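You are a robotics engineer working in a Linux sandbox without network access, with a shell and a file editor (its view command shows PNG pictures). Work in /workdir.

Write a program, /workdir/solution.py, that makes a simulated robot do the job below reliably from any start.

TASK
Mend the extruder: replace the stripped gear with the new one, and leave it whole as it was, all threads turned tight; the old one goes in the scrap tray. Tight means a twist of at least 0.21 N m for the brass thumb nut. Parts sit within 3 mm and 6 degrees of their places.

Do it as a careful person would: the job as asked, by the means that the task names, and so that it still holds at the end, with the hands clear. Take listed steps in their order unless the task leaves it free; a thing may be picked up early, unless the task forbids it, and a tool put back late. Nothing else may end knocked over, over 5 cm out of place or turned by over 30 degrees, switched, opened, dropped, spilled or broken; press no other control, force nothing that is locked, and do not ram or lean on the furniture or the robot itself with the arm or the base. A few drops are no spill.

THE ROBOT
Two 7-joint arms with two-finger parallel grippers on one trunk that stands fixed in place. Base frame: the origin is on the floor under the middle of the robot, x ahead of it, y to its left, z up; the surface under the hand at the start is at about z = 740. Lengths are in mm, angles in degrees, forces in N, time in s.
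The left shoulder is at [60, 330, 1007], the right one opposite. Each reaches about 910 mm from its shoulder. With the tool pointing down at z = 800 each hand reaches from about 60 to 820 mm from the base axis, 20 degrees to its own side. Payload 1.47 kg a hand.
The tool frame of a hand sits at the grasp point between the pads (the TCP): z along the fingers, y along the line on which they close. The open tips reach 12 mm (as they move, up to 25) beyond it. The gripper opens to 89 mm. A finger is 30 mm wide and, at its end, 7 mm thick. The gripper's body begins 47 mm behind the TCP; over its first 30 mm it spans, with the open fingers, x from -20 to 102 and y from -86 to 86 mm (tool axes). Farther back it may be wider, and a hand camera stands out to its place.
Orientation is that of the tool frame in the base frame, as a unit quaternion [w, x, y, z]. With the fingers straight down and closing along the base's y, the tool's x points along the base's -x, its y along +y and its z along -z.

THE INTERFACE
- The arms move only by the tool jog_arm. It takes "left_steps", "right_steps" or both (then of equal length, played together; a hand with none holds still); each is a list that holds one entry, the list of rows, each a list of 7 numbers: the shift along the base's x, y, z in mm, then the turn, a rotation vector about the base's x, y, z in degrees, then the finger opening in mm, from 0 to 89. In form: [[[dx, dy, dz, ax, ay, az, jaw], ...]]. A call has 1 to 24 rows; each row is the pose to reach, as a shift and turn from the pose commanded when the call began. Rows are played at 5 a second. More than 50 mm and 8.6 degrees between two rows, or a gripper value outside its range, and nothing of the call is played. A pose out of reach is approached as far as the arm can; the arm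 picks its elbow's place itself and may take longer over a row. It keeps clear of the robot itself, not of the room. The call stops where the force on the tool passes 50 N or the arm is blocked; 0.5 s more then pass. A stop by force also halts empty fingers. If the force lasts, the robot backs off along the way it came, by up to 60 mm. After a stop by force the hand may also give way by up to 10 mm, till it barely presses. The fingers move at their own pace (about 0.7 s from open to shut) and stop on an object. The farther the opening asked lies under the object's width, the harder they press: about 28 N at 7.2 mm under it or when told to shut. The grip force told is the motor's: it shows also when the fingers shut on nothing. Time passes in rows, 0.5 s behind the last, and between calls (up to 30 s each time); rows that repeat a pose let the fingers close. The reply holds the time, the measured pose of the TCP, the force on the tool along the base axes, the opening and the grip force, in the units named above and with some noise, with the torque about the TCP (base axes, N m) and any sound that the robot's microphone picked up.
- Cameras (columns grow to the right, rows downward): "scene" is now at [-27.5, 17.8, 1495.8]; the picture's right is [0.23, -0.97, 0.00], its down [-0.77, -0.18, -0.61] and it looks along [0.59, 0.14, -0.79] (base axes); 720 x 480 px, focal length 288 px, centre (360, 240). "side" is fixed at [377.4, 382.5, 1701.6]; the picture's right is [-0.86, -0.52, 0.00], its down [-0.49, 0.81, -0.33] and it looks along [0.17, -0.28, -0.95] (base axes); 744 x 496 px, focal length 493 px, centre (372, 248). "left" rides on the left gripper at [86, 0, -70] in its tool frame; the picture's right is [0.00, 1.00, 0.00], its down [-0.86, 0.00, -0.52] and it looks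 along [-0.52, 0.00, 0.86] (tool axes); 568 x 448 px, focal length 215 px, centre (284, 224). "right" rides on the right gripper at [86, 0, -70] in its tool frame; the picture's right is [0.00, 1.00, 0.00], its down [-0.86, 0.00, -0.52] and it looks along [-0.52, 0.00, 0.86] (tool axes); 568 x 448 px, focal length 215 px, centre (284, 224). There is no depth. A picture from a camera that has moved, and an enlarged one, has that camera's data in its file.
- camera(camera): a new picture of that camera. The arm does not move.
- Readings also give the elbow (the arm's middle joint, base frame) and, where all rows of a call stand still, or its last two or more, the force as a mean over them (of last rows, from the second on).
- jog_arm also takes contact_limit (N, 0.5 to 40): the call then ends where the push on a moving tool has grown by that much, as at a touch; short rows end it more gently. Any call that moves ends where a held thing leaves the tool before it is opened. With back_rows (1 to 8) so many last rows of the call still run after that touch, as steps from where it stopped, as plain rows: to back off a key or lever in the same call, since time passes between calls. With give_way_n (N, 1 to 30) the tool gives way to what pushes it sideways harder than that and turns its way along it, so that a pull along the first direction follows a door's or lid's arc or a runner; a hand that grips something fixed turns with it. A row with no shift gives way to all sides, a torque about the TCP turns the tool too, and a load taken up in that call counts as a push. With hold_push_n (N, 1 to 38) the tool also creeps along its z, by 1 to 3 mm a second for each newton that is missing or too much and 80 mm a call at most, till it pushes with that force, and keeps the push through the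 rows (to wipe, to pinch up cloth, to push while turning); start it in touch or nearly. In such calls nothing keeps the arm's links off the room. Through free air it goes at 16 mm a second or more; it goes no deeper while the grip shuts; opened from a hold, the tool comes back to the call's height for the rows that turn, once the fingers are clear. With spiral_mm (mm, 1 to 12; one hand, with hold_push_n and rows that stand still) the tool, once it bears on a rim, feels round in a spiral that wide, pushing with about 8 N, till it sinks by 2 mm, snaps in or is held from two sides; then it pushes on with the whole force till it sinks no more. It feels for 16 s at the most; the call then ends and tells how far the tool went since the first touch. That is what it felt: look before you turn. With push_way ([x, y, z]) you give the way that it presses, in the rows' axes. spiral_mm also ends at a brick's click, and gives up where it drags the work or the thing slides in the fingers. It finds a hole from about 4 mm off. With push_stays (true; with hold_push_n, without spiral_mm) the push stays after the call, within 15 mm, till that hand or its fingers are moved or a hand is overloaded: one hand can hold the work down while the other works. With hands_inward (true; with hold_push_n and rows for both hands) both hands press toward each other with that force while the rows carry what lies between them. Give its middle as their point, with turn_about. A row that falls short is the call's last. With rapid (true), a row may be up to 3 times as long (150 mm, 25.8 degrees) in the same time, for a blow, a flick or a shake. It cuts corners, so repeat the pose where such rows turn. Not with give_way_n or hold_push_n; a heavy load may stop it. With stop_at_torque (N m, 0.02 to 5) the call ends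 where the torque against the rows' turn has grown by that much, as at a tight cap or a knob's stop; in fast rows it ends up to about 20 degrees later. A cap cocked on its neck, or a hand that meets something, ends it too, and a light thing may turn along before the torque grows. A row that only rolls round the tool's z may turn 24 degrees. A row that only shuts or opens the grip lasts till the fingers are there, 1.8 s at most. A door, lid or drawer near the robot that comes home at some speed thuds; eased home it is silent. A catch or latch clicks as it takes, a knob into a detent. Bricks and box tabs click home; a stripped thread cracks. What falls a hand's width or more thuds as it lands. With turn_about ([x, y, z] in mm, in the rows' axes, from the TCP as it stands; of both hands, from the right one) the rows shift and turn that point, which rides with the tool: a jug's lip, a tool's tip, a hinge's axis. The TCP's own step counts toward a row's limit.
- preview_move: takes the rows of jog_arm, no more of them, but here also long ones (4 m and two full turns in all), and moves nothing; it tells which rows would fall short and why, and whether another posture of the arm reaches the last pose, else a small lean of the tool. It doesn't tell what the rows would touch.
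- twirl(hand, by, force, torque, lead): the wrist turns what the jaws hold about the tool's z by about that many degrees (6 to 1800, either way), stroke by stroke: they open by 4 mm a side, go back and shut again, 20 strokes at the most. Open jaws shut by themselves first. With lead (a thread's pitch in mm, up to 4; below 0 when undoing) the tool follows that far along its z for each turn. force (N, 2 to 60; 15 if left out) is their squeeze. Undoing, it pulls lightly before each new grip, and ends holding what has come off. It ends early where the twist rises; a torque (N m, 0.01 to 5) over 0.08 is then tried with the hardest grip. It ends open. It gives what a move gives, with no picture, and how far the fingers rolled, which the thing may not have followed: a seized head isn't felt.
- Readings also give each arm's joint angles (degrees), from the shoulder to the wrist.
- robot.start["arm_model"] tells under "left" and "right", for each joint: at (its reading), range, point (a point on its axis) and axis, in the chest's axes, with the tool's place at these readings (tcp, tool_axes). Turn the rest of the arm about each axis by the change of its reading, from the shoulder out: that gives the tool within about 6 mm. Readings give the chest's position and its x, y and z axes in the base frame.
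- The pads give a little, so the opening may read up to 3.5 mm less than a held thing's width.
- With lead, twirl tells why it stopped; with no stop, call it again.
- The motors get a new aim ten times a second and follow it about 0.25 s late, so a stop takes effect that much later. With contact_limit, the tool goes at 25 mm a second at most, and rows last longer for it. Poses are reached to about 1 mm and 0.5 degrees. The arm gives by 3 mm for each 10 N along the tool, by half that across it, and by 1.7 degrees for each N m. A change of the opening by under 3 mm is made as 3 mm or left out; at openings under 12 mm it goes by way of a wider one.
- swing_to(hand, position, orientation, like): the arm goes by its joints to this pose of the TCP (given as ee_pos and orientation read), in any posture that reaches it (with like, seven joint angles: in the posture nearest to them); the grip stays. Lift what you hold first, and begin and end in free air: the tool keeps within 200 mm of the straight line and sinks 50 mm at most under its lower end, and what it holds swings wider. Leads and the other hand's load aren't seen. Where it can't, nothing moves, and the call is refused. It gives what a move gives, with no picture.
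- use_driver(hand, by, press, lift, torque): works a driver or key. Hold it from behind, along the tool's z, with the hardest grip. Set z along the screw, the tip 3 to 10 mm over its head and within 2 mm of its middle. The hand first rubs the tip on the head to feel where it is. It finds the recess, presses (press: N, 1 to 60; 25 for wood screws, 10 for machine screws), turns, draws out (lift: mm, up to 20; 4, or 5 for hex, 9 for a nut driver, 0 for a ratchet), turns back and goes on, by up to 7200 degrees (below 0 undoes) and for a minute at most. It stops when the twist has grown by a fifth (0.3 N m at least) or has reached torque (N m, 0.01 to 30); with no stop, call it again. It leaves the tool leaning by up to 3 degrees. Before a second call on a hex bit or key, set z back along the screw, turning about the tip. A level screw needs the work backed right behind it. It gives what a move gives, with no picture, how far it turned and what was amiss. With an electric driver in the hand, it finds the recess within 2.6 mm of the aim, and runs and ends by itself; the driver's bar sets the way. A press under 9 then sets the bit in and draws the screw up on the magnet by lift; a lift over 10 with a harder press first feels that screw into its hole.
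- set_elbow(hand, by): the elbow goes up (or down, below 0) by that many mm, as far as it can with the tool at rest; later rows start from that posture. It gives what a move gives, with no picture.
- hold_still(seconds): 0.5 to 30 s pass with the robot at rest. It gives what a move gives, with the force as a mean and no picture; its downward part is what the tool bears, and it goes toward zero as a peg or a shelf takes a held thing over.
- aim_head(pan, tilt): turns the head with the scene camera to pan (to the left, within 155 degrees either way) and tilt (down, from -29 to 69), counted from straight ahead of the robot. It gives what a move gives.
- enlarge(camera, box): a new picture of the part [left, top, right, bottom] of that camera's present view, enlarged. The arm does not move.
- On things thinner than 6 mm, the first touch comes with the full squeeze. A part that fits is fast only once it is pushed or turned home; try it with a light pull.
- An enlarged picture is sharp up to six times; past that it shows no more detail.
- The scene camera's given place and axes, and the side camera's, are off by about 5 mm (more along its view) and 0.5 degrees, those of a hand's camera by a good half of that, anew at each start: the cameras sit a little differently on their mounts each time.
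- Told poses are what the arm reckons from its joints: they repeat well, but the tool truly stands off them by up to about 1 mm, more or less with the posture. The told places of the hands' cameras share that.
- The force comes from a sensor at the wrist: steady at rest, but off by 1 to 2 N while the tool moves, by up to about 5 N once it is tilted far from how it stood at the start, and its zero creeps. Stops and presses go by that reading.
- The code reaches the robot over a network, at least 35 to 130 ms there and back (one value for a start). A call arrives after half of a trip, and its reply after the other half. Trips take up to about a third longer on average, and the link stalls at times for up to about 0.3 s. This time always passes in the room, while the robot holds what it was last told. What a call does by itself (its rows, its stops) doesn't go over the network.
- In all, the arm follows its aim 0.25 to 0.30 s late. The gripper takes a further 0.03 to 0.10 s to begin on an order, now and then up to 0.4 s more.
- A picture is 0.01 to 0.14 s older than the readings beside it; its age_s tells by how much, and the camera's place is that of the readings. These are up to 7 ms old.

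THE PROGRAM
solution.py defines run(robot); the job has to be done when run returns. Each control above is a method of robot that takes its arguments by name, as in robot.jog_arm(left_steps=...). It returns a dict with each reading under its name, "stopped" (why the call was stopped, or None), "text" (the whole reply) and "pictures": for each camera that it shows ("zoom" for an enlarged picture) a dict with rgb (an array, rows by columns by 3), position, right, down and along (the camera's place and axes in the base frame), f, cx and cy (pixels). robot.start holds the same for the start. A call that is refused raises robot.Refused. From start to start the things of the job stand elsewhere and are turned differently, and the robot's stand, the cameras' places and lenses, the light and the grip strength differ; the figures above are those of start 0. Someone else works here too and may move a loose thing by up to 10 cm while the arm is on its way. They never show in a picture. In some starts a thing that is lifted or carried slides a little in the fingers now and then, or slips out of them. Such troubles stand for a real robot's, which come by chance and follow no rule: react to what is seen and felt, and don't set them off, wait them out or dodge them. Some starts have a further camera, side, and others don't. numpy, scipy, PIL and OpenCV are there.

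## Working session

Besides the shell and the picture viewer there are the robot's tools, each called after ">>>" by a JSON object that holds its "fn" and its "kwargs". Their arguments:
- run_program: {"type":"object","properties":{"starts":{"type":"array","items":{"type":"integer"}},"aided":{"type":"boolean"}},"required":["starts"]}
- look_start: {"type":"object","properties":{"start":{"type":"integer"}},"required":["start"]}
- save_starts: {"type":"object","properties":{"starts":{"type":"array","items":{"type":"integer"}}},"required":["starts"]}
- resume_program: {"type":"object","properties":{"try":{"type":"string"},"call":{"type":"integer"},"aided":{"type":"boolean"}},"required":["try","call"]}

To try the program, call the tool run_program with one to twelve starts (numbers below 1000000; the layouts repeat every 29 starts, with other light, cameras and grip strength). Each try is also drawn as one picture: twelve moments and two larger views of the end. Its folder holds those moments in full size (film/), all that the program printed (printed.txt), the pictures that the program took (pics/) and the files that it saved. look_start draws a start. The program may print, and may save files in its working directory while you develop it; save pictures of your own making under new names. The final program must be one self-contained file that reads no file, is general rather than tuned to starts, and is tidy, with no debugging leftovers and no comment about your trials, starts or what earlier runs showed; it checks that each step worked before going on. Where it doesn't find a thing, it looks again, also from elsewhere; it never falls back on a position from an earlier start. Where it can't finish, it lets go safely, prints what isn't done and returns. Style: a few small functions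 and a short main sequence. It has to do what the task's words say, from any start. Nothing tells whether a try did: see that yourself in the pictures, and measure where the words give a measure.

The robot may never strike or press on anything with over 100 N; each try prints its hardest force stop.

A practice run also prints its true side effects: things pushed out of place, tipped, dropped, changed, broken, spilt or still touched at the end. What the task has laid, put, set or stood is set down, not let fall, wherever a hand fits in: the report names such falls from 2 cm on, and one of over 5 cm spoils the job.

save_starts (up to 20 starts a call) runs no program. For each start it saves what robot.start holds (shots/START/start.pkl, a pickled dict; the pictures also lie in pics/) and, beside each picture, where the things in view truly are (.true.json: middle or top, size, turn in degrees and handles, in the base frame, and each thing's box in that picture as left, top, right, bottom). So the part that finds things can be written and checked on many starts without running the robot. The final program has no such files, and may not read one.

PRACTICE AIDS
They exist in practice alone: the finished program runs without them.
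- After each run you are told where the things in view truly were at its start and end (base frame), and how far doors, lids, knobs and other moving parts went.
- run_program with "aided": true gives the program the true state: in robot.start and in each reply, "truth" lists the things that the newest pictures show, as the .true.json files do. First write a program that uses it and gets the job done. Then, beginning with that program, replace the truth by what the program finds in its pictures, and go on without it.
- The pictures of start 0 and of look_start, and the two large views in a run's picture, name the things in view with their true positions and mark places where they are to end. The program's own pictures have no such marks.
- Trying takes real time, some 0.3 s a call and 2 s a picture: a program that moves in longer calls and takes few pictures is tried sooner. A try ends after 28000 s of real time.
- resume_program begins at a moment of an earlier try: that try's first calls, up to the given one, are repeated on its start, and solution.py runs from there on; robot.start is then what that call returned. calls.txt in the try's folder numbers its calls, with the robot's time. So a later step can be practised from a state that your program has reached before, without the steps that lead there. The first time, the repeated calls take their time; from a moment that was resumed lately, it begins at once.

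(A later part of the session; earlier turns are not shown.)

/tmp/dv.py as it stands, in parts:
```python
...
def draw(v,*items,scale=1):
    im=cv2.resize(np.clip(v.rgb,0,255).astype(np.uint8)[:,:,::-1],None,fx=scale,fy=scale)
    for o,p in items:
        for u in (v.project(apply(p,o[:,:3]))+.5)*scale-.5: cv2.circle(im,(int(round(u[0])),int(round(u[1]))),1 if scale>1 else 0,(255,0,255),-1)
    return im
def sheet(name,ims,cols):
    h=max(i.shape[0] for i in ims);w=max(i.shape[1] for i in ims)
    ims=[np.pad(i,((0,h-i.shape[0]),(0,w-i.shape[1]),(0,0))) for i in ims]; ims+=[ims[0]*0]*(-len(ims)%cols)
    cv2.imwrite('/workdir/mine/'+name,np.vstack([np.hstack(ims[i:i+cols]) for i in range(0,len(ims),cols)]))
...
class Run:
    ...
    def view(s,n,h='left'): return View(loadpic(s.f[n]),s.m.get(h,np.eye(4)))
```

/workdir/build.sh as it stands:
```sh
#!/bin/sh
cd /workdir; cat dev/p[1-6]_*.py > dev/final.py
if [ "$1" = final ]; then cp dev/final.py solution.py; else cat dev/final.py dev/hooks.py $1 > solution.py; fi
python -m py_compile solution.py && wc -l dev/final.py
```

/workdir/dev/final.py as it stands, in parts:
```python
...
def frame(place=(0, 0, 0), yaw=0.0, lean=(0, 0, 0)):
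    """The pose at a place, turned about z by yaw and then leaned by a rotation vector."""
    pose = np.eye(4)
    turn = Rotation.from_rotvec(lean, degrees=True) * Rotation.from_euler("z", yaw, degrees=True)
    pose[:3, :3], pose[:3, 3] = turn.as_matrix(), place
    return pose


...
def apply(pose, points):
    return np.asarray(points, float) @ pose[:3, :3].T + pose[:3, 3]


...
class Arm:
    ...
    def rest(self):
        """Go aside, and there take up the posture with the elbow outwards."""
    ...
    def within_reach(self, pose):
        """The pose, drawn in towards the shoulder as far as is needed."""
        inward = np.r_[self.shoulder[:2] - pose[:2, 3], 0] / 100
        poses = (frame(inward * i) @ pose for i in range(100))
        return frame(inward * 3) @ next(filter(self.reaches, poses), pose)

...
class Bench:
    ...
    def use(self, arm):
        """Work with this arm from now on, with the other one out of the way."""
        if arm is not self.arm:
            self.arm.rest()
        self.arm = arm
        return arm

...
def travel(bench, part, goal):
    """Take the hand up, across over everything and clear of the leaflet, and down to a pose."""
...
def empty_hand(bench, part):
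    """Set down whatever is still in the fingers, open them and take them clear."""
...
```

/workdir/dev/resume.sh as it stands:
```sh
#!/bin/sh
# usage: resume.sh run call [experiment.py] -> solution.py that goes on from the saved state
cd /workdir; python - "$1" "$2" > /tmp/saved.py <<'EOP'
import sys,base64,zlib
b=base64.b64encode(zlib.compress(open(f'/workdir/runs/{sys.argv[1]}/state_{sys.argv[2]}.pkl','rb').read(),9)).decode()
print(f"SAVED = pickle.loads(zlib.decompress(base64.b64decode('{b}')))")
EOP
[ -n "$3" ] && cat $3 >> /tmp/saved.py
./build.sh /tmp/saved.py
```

```bash
cd /workdir && grep -E "spots \[|recognise" runs/025_start2/log.txt | sed -n '/^\[30/,/^\[474/p' | cut -c1-150 | head -50; grep -E "spots \[|recognise" runs/025_start3/log.txt | sed -n '/^\[41/,/^\[579/p' | cut -c1-150 | head -30; cat > /tmp/a1.py <<'E'
from dv import *
r=Run('025_start2'); q=Run('025_start3')
a=[n for n in r.f if 297<n][:6]; b=[n for n in q.f if 406<n][:6]; print(a,b)
ims=[draw(r.view(n)) for n in a]+[draw(q.view(n)) for n in b]
sheet('z1.png',ims,3)
E
python /tmp/a1.py
```

```text
[307  987.4]   spots [[534.0, -151.0, 853.0], [570.0, -19.0, 745.0], [540.0, -37.0, 745.0]]
[311  994.2]   recognise bushing 2 at [ 533.7 -150.8  852.9] None
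[313  998.9]   recognise bushing 3 at [ 533.7 -150.8  852.9] None
[315 1002.9]   recognise bushing 4 at [ 533.7 -150.8  852.9] None
[317 1009.5]   recognise bushing 5 at [ 533.7 -150.8  852.9] None
[319 1014.0]   recognise bushing 6 at [ 533.7 -150.8  852.9] None
[321 1018.8]   recognise bushing 7 at [ 533.7 -150.8  852.9] None
[323 1023.9]   recognise bushing 8 at [ 533.7 -150.8  852.9] None
[328 1037.3]   recognise bushing 2 at [569.7 -18.8 744.9] None
[330 1042.6]   recognise bushing 3 at [569.7 -18.8 744.9] None
[332 1046.6]   recognise bushing 4 at [569.7 -18.8 744.9] None
[334 1053.5]   recognise bushing 5 at [569.7 -18.8 744.9] None
[336 1060.7]   recognise bushing 6 at [569.7 -18.8 744.9] None
[341 1073.9]   recognise bushing 2 at [539.7 -36.8 744.9] None
[343 1079.0]   recognise bushing 3 at [539.7 -36.8 744.9] None
[345 1082.8]   recognise bushing 4 at [539.7 -36.8 744.9] None
[347 1089.5]   recognise bushing 5 at [539.7 -36.8 744.9] None
[349 1096.2]   recognise bushing 6 at [539.7 -36.8 744.9] None
[354 1108.7]   recognise bushing 2 at [533.7 -54.8 871.8] None
[356 1113.7]   recognise bushing 3 at [533.7 -54.8 871.8] None
[358 1117.7]   recognise bushing 4 at [533.7 -54.8 871.8] None
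[360 1124.4]   recognise bushing 5 at [533.7 -54.8 871.8] None
[362 1129.0]   recognise bushing 6 at [533.7 -54.8 871.8] None
[364 1133.5]   recognise bushing 7 at [533.7 -54.8 871.8] None
[366 1138.1]   recognise bushing 8 at [533.7 -54.8 871.8] None
[374 1156.3]   spots [[576.0, -61.0, 745.0], [501.0, 20.0, 865.0], [540.0, -37.0, 745.0]]
[380 1167.8]   recognise bushing 2 at [575.7 -60.8 744.9] None
[382 1172.7]   recognise bushing 3 at [575.7 -60.8 744.9] None
[384 1176.5]   recognise bushing 4 at [575.7 -60.8 744.9] None
[387 1186.7]   recognise bushing 5 at [575.7 -60.8 744.9] None
[393 1202.0]   recognise bushing 2 at [500.7  20.2 864.9] None
[395 1207.0]   recognise bushing 3 at [500.7  20.2 864.9] None
[397 1211.2]   recognise bushing 4 at [500.7  20.2 864.9] None
[399 1218.0]   recognise bushing 5 at [500.7  20.2 864.9] None
[401 1222.7]   recognise bushing 6 at [500.7  20.2 864.9] None
[403 1227.3]   recognise bushing 7 at [500.7  20.2 864.9] None
[405 1232.0]   recognise bushing 8 at [500.7  20.2 864.9] None
[411 1251.5]   recognise bushing 2 at [539.7 -36.8 744.9] None
[413 1256.9]   recognise bushing 3 at [539.7 -36.8 744.9] None
[415 1261.4]   recognise bushing 4 at [539.7 -36.8 744.9] None
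[417 1268.5]   recognise bushing 5 at [539.7 -36.8 744.9] None
[419 1275.6]   recognise bushing 6 at [539.7 -36.8 744.9] None
[426 1291.5]   spots [[573.0, 41.0, 745.0], [543.0, 17.0, 745.0], [504.0, -64.0, 865.0]]
[432 1303.1]   recognise bushing 2 at [572.7  41.2 744.9] None
[434 1308.2]   recognise bushing 3 at [572.7  41.2 744.9] None
[436 1312.4]   recognise bushing 4 at [572.7  41.2 744.9] None
[439 1322.1]   recognise bushing 5 at [572.7  41.2 744.9] None
[441 1326.6]   recognise bushing 6 at [572.7  41.2 744.9] None
[446 1339.3]   recognise bushing 2 at [542.7  17.2 744.9] None
[448 1344.5]   recognise bushing 3 at [542.7  17.2 744.9] None
[416 1306.2]   spots [[602.0, 220.0, 745.0], [569.0, -29.0, 865.0], [620.0, 94.0, 745.0]]
[420 1313.0]   recognise bushing 2 at [601.7 219.8 744.7] None
[422 1318.3]   recognise bushing 3 at [601.7 219.8 744.7] None
[424 1322.5]   recognise bushing 4 at [601.7 219.8 744.7] None
[427 1332.3]   recognise bushing 5 at [601.7 219.8 744.7] None
[429 1337.1]   recognise bushing 6 at [601.7 219.8 744.7] None
[435 1352.8]   recognise bushing 2 at [568.7 -29.2 864.7] None
[437 1357.9]   recognise bushing 3 at [568.7 -29.2 864.7] None
[439 1362.0]   recognise bushing 4 at [568.7 -29.2 864.7] None
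[441 1368.8]   recognise bushing 5 at [568.7 -29.2 864.7] None
[443 1373.3]   recognise bushing 6 at [568.7 -29.2 864.7] None
[445 1378.4]   recognise bushing 7 at [568.7 -29.2 864.7] None
[447 1383.8]   recognise bushing 8 at [568.7 -29.2 864.7] None
[453 1403.3]   recognise bushing 2 at [619.7  93.8 744.7] None
[455 1408.6]   recognise bushing 3 at [619.7  93.8 744.7] None
[457 1413.1]   recognise bushing 4 at [619.7  93.8 744.7] None
[460 1424.3]   recognise bushing 5 at [619.7  93.8 744.7] None
[465 1437.7]   recognise bushing 2 at [583.7  45.8 872.8] None
[467 1443.2]   recognise bushing 3 at [583.7  45.8 872.8] None
[469 1447.5]   recognise bushing 4 at [583.7  45.8 872.8] None
[471 1454.8]   recognise bushing 5 at [583.7  45.8 872.8] None
[473 1459.7]   recognise bushing 6 at [583.7  45.8 872.8] None
[475 1464.7]   recognise bushing 7 at [583.7  45.8 872.8] None
[477 1469.9]   recognise bushing 8 at [583.7  45.8 872.8] None
[484 1486.6]   spots [[539.0, -44.0, 805.0], [530.0, -20.0, 829.0], [623.0, 37.0, 745.0]]
[490 1498.2]   recognise bushing 2 at [538.7 -44.2 804.7] None
[492 1503.5]   recognise bushing 3 at [538.7 -44.2 804.7] None
[494 1507.7]   recognise bushing 4 at [538.7 -44.2 804.7] None
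[497 1517.2]   recognise bushing 5 at [538.7 -44.2 804.7] None
[499 1522.2]   recognise bushing 6 at [538.7 -44.2 804.7] None
[303, 305, 307, 309, 311, 313] [412, 414, 416, 418, 420, 422]
```

View /workdir/mine/z1.png

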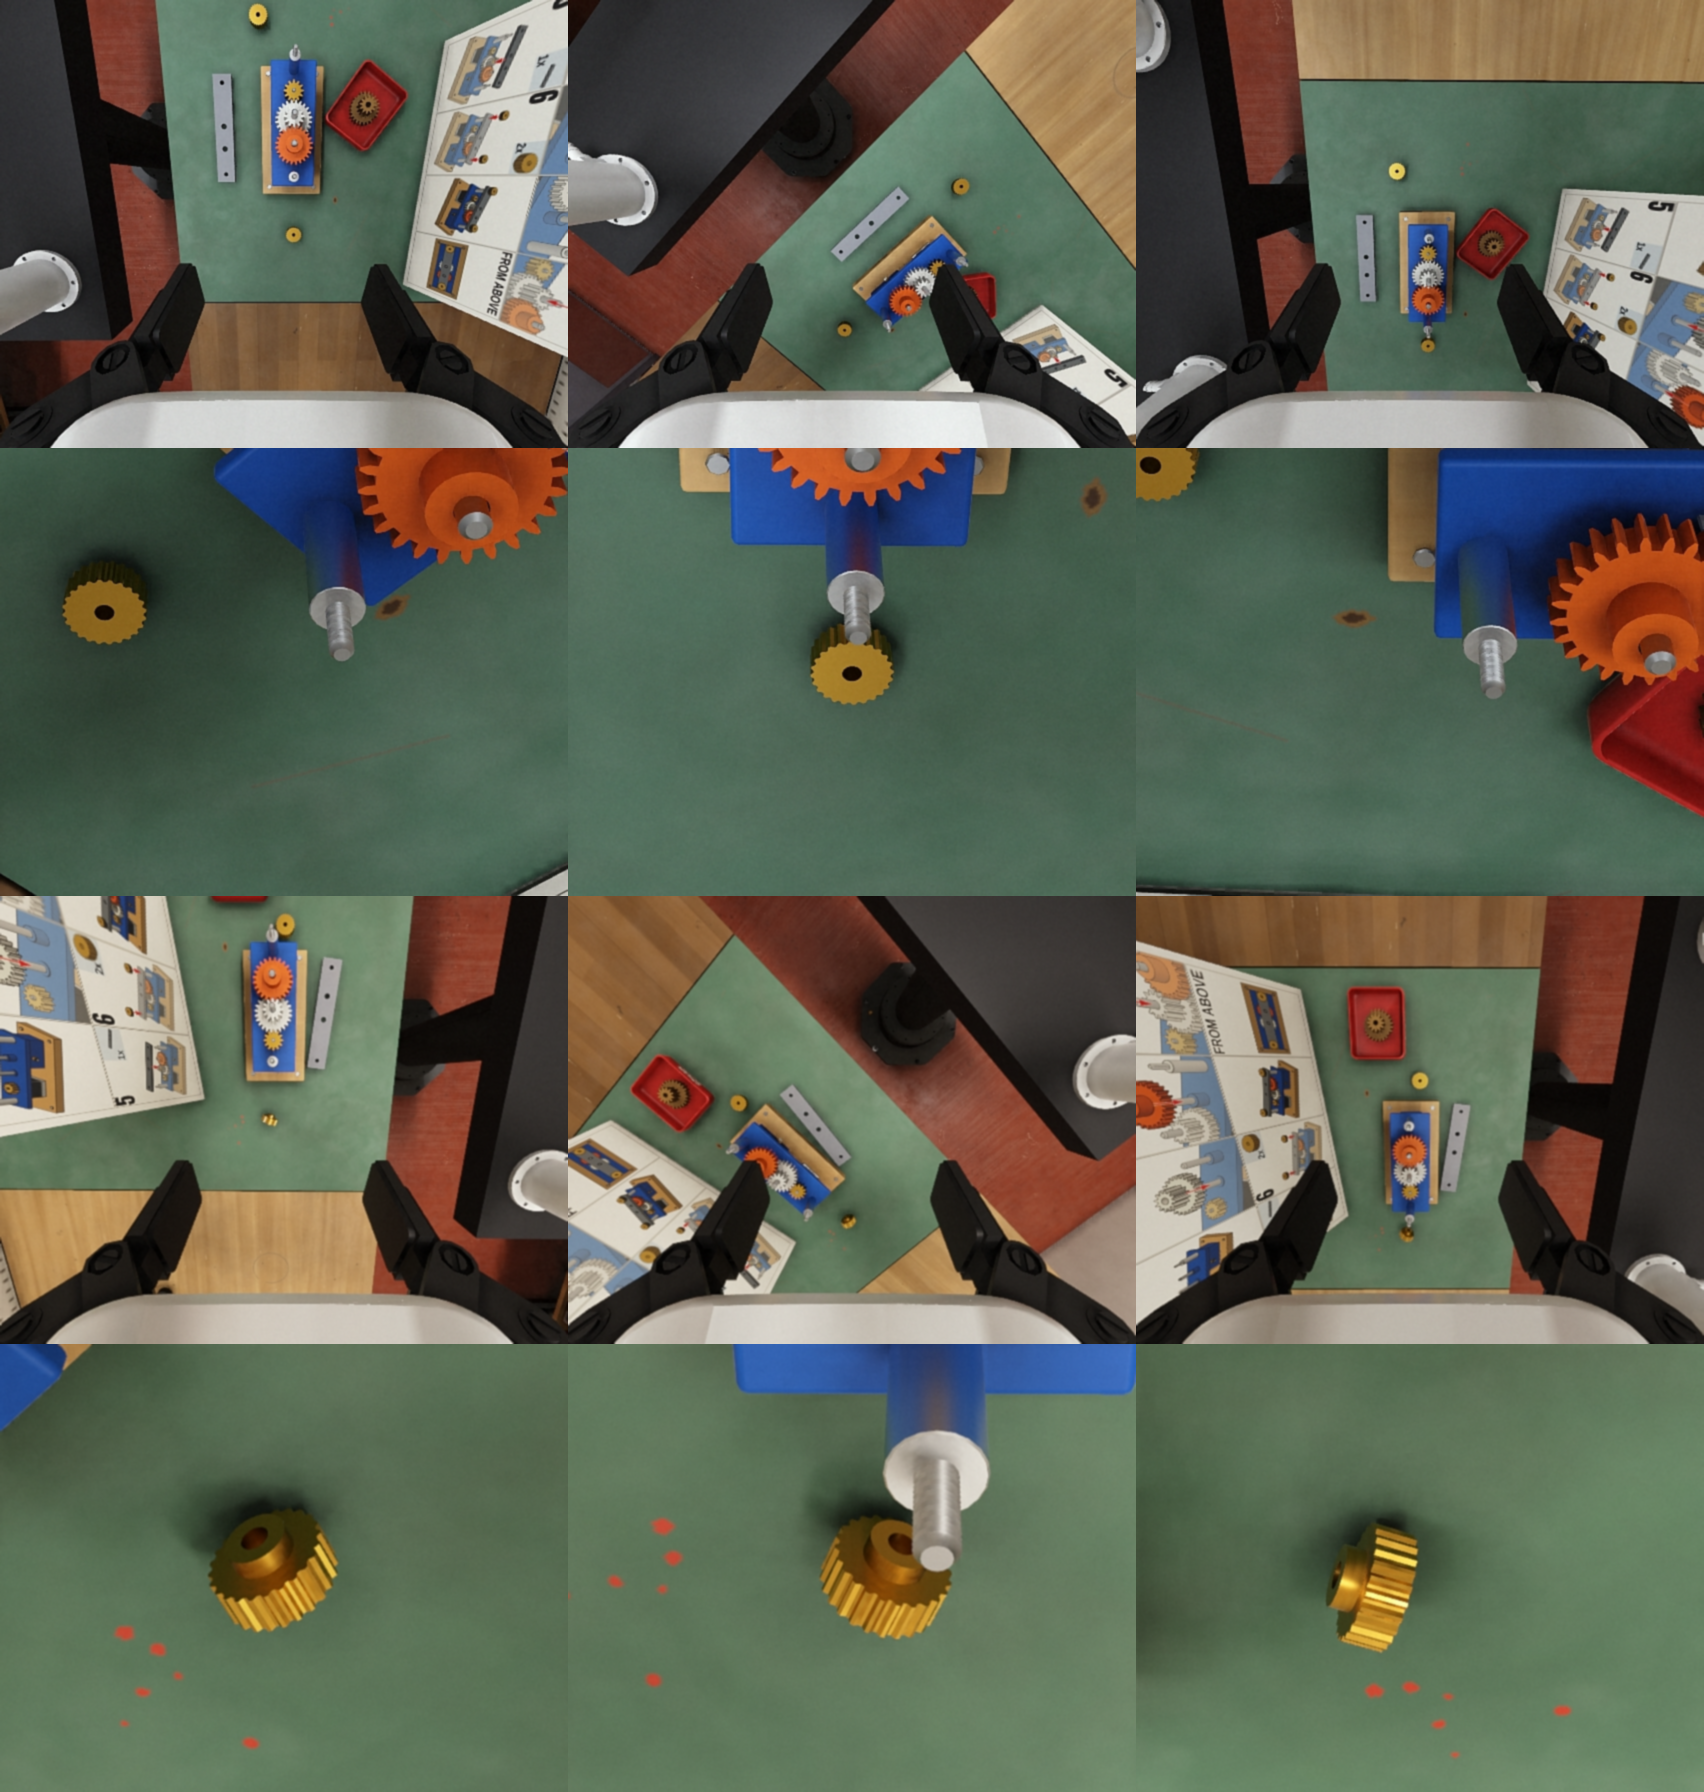

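```bash
cd /workdir && cat > /tmp/a1.py <<'E'
from dv import *
r=Run('025_start2')
a=[n for n in r.f if 322<n<475]; print(a)
ims=[]
for n in a:
    im=cv2.resize(draw(r.view(n)),None,fx=.4,fy=.4,interpolation=cv2.INTER_AREA); cv2.putText(im,str(n),(2,14),0,.5,(255,255,255)); ims.append(im)
sheet('z1.png',ims,9)
E
python /tmp/a1.py
```

```text
[323, 326, 328, 330, 332, 334, 336, 339, 341, 343, 345, 347, 349, 352, 354, 356, 358, 360, 362, 364, 366, 370, 372, 374, 378, 380, 382, 384, 387, 391, 393, 395, 397, 399, 401, 403, 405, 409, 411, 413, 415, 417, 419, 422, 424, 426, 430, 432, 434, 436, 439, 441, 444, 446, 448, 450, 452, 454, 456, 460, 462, 464, 466, 468, 470, 472, 474]
```

View /workdir/mine/z1.png

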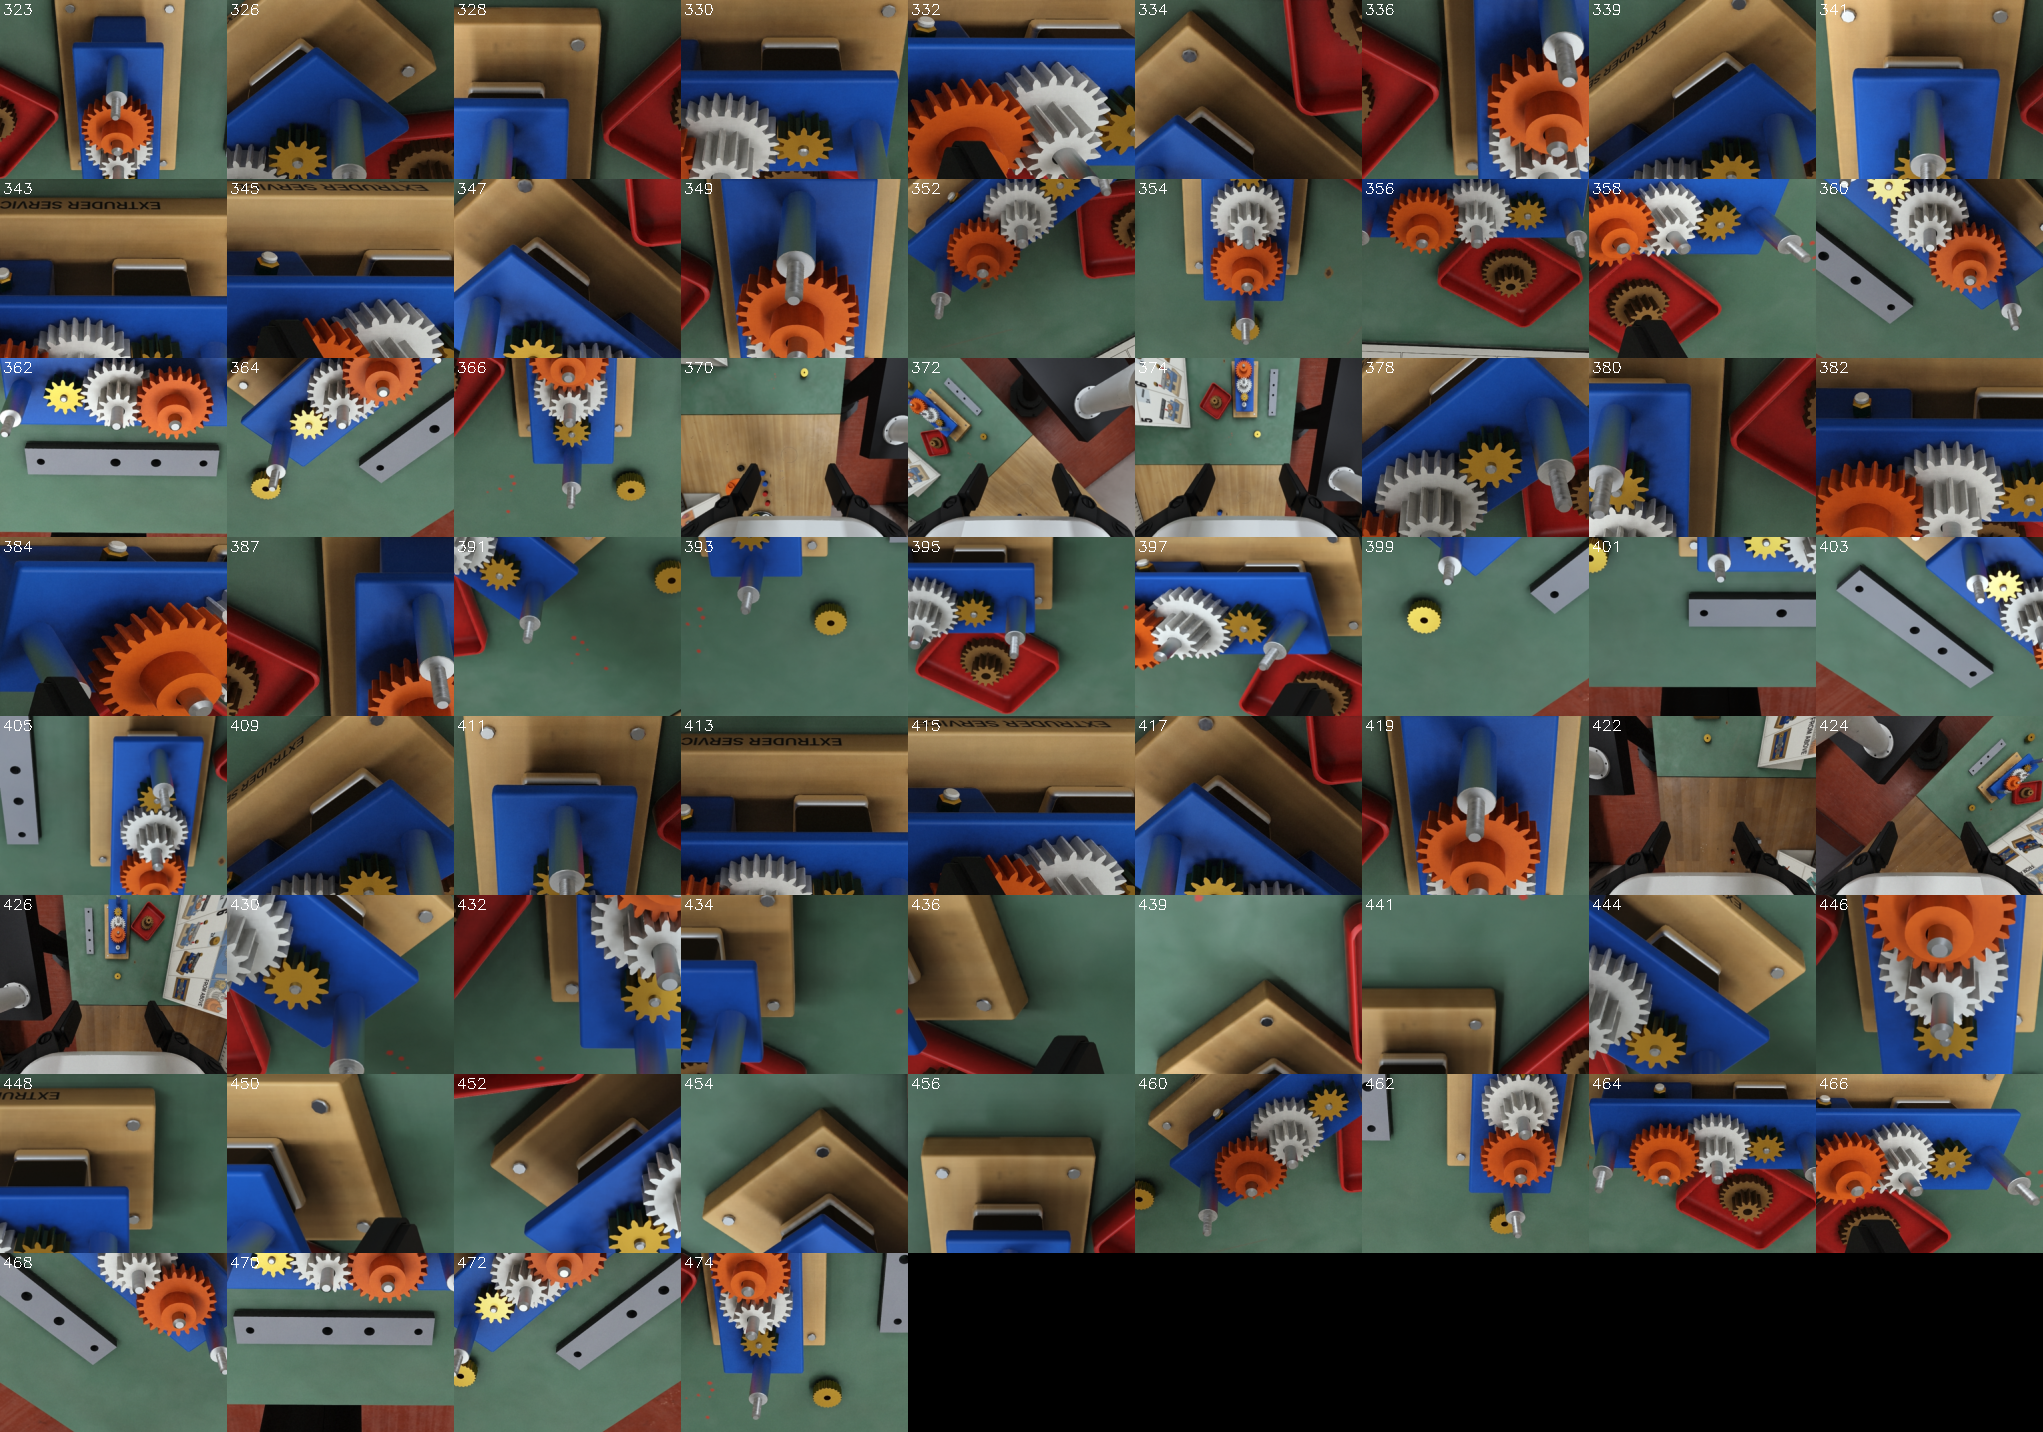

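```bash
cd /workdir && cat > /tmp/a1.py <<'E'
from dv import *
r=Run('025_start2'); q=Run('025_start3')
import re
sp=[int(m) for m in re.findall(r'\[\s*(\d+) [^\]]*\]   spots \[',q.log) if 406<int(m)<580]; print(sp)
ims=[draw(r.view(n)) for n in (370,372,374,422,424,426)]
for s in sp[1:]:
    ims+=[draw(q.view(n)) for n in [n for n in q.f if n<=s][-3:]]
sheet('z1.png',ims,3)
E
python /tmp/a1.py; ls runs/025_start2/film
```

```text
[416, 484, 537]
00_0s.png
01_42s.png
02_86s.png
03_279s.png
04_619s.png
05_851s.png
06_1173s.png
07_1616s.png
08_2105s.png
09_2600s.png
10_3044s.png
11_3387s.png
```

View /workdir/mine/z1.png

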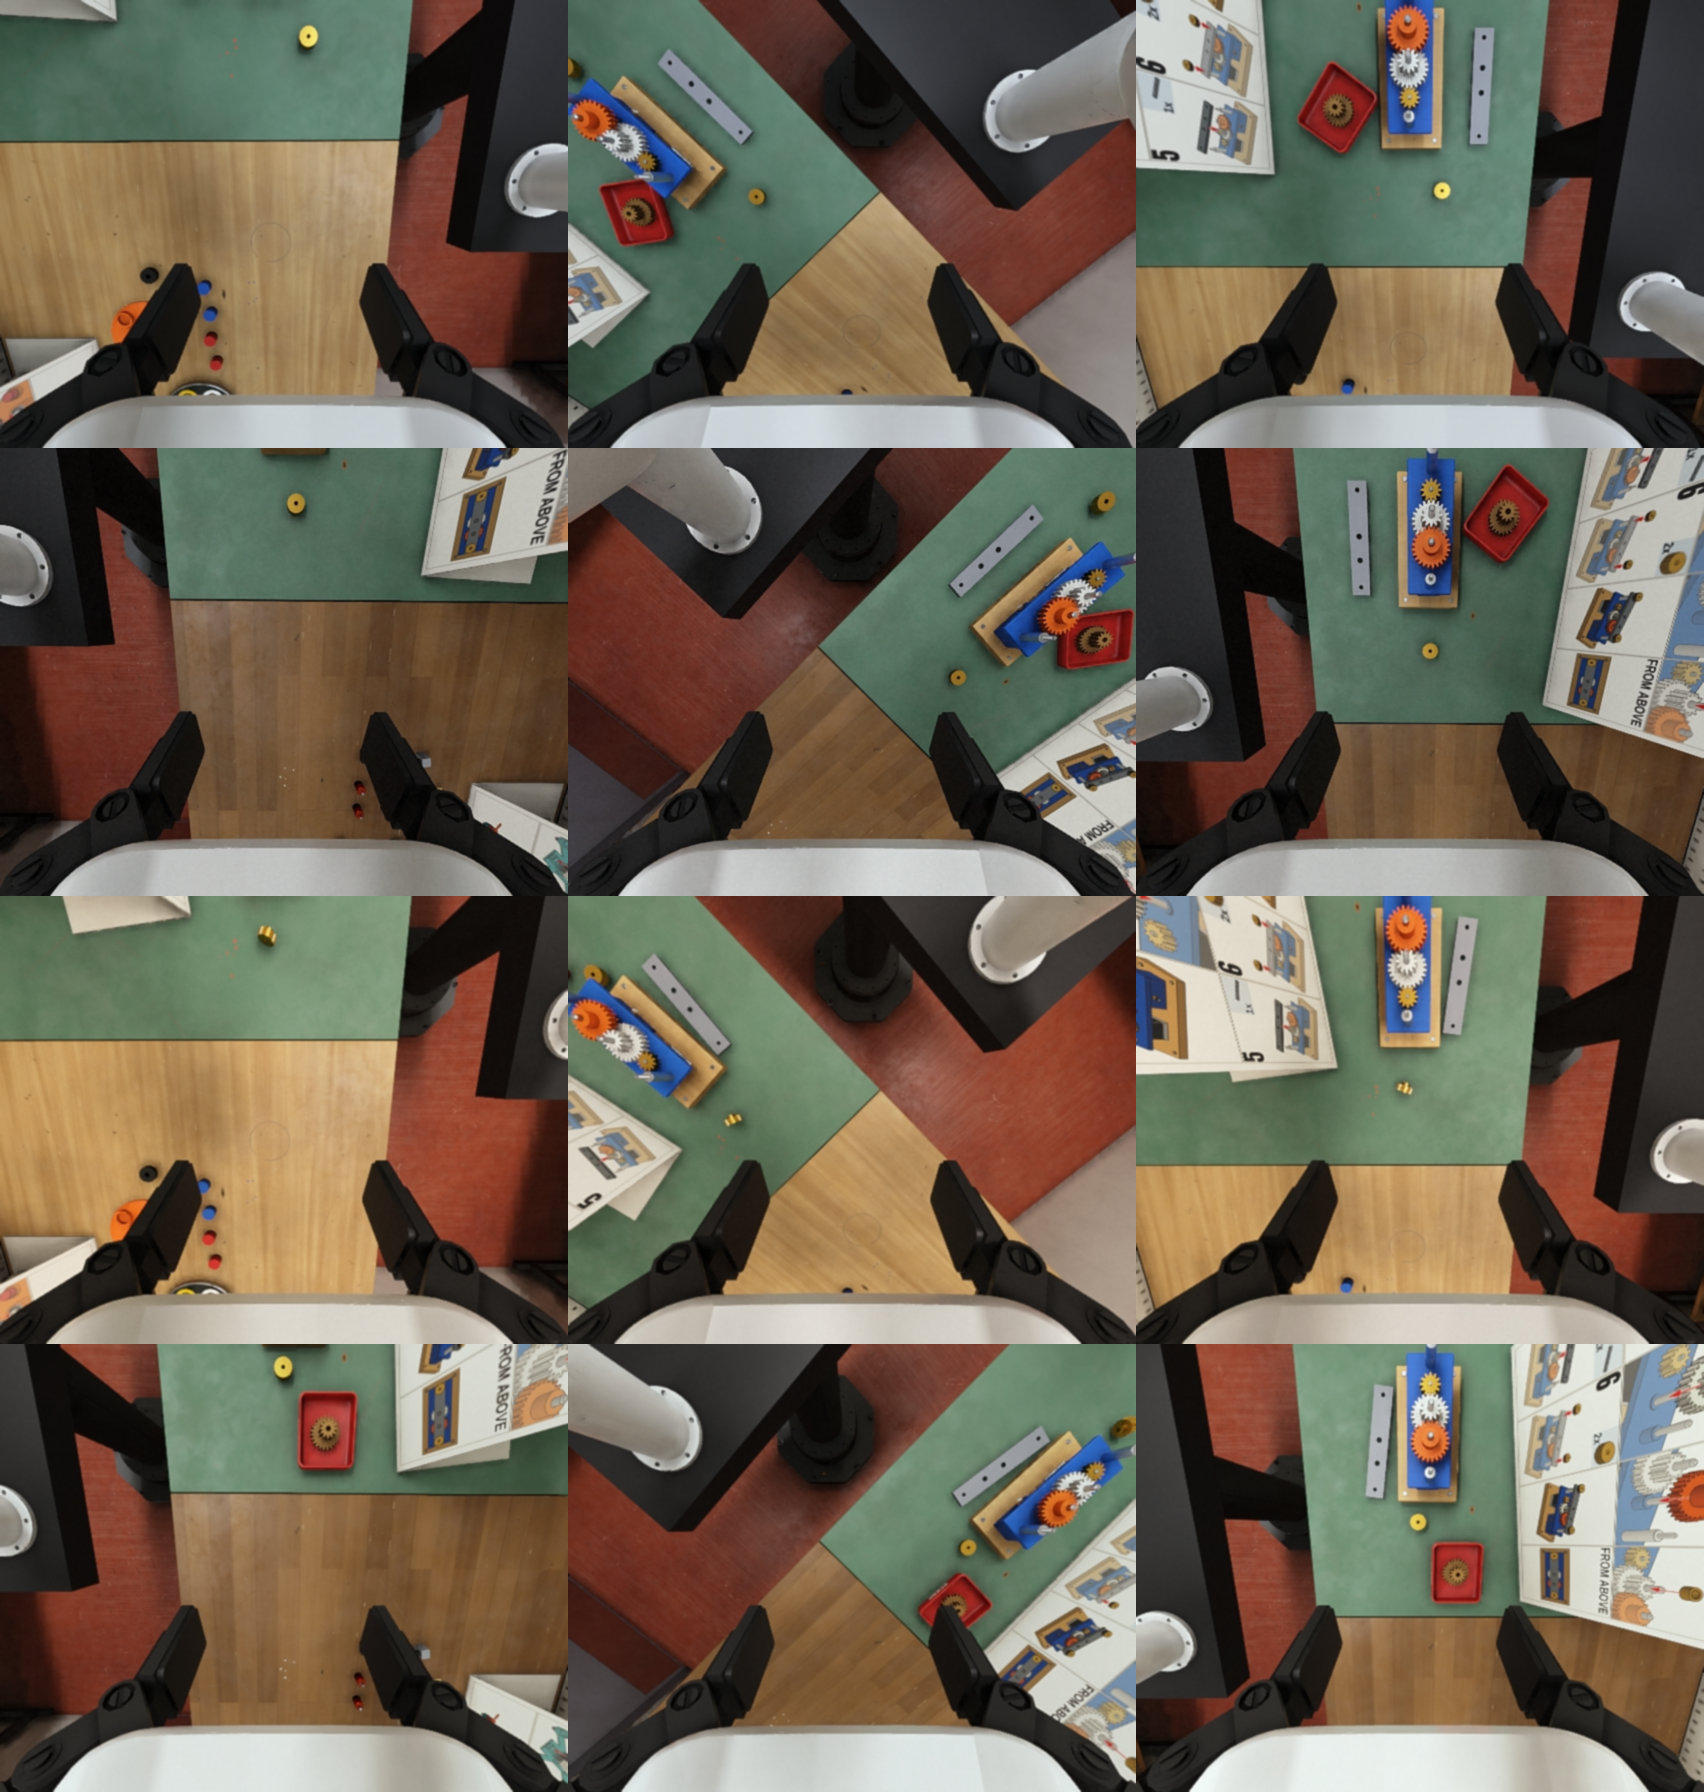

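```bash
cd /workdir && cat > dev/e10.py <<'E'
def EXPERIMENT(bench):
    r = bench.robot
    def show(rep, tag): print(tag, [(t['name'], t.get('centre')) for t in rep.get('truth', []) if 'bush' in t['name']])
    empty_hand(bench, bench.bushing); bench.arm.rest()
    for pan, tilt in ((0, 50), (0, 69), (45, 50), (-45, 50)):
        r.aim_head(pan=pan, tilt=tilt); show(r.camera(camera='scene'), (pan, tilt))
    try: show(r.camera(camera='side'), 'side')
    except r.Refused: print('no side')
    for arm in bench.arms:
        bench.use(arm)
        for x, y, z, yaw, pitch in ((150, 330, 120, 90, -30), (250, 380, 90, 90, -40), (-160, 0, 110, 0, -30)):
            hand = arm.within_reach(frame(apply(bench.site, (x, y * arm.side, z)), yaw * arm.side + (180 if x > 0 else 0)) @ frame(lean=(0, pitch, 0)))
            with suppress(Trouble): travel(bench, bench.bushing, hand)
            show(r.camera(camera=arm.name), (arm.name, x, y))
E
dev/resume.sh 025_start2 297 dev/e10.py
```

```text
1025 dev/final.py
```

>>> {"fn": "resume_program", "kwargs": {"try": "025_start2", "call": 297, "aided": true}}

```text
start 2: the program ran to its end; ended at 1033 s after 34 calls; force stops 0; side effects: none; picture: runs/026_start2/film.png
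truly, at the start (base frame, mm): new gear middle [574.0, 180.0, 753.0], turned 58.0 degrees; large drive gear middle [533.0, -91.0, 828.0], turned -90.0 degrees; gear bridge middle [533.0, -60.0, 844.0], turned -90.0 degrees; brass thumb nut middle [533.0, 13.0, 855.0], turned -90.0 degrees; brass thumb nut middle [533.0, -133.0, 855.0], turned -90.0 degrees; stripped gear middle [533.0, -54.0, 818.0], turned -90.0 degrees; scrap tray top [653.0, -20.0, 744.0], turned 54.0 degrees; scrap tray middle [653.0, -20.0, 751.0], turned 54.0 degrees
truly, at the end (base frame, mm): new gear middle [533.0, -55.0, 818.0], turned 60.0 degrees; large drive gear middle [533.0, -91.0, 828.0], turned -105.0 degrees; gear bridge middle [419.0, -54.0, 744.0], turned -90.0 degrees; brass thumb nut middle [480.0, 111.0, 747.0], turned -27.0 degrees; brass thumb nut middle [538.0, -235.0, 747.0], turned 167.0 degrees; stripped gear middle [652.0, -20.0, 757.0], turned -96.0 degrees; scrap tray top [653.0, -20.0, 744.0], turned 54.0 degrees; scrap tray middle [653.0, -20.0, 751.0], turned 54.0 degrees
(0, 50) []
(0, 69) []
(45, 50) []
(-45, 50) []
side []
('left', 150, 330) []
('left', 250, 380) []
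('left', -160, 0) []
('right', 150, 330) []
('right', 250, 380) []
('right', -160, 0) []
steps done 0
```

```bash
cd /workdir && ls runs/026_start2/pics | head -40; cat > /tmp/a1.py <<'E'
from dv import *
fs=sorted(glob.glob('/workdir/runs/026_start2/pics/*.png'))[-7:]
sheet('z1.png',[cv2.imread(f) for f in fs],3)
E
python /tmp/a1.py
```

```text
338_scene.json
338_scene.png
340_scene.json
340_scene.png
342_scene.json
342_scene.png
344_scene.json
344_scene.png
345_side.json
345_side.png
350_left.json
350_left.png
352_left.json
352_left.png
355_left.json
355_left.png
360_right.json
360_right.png
362_right.json
362_right.png
365_right.json
365_right.png
```

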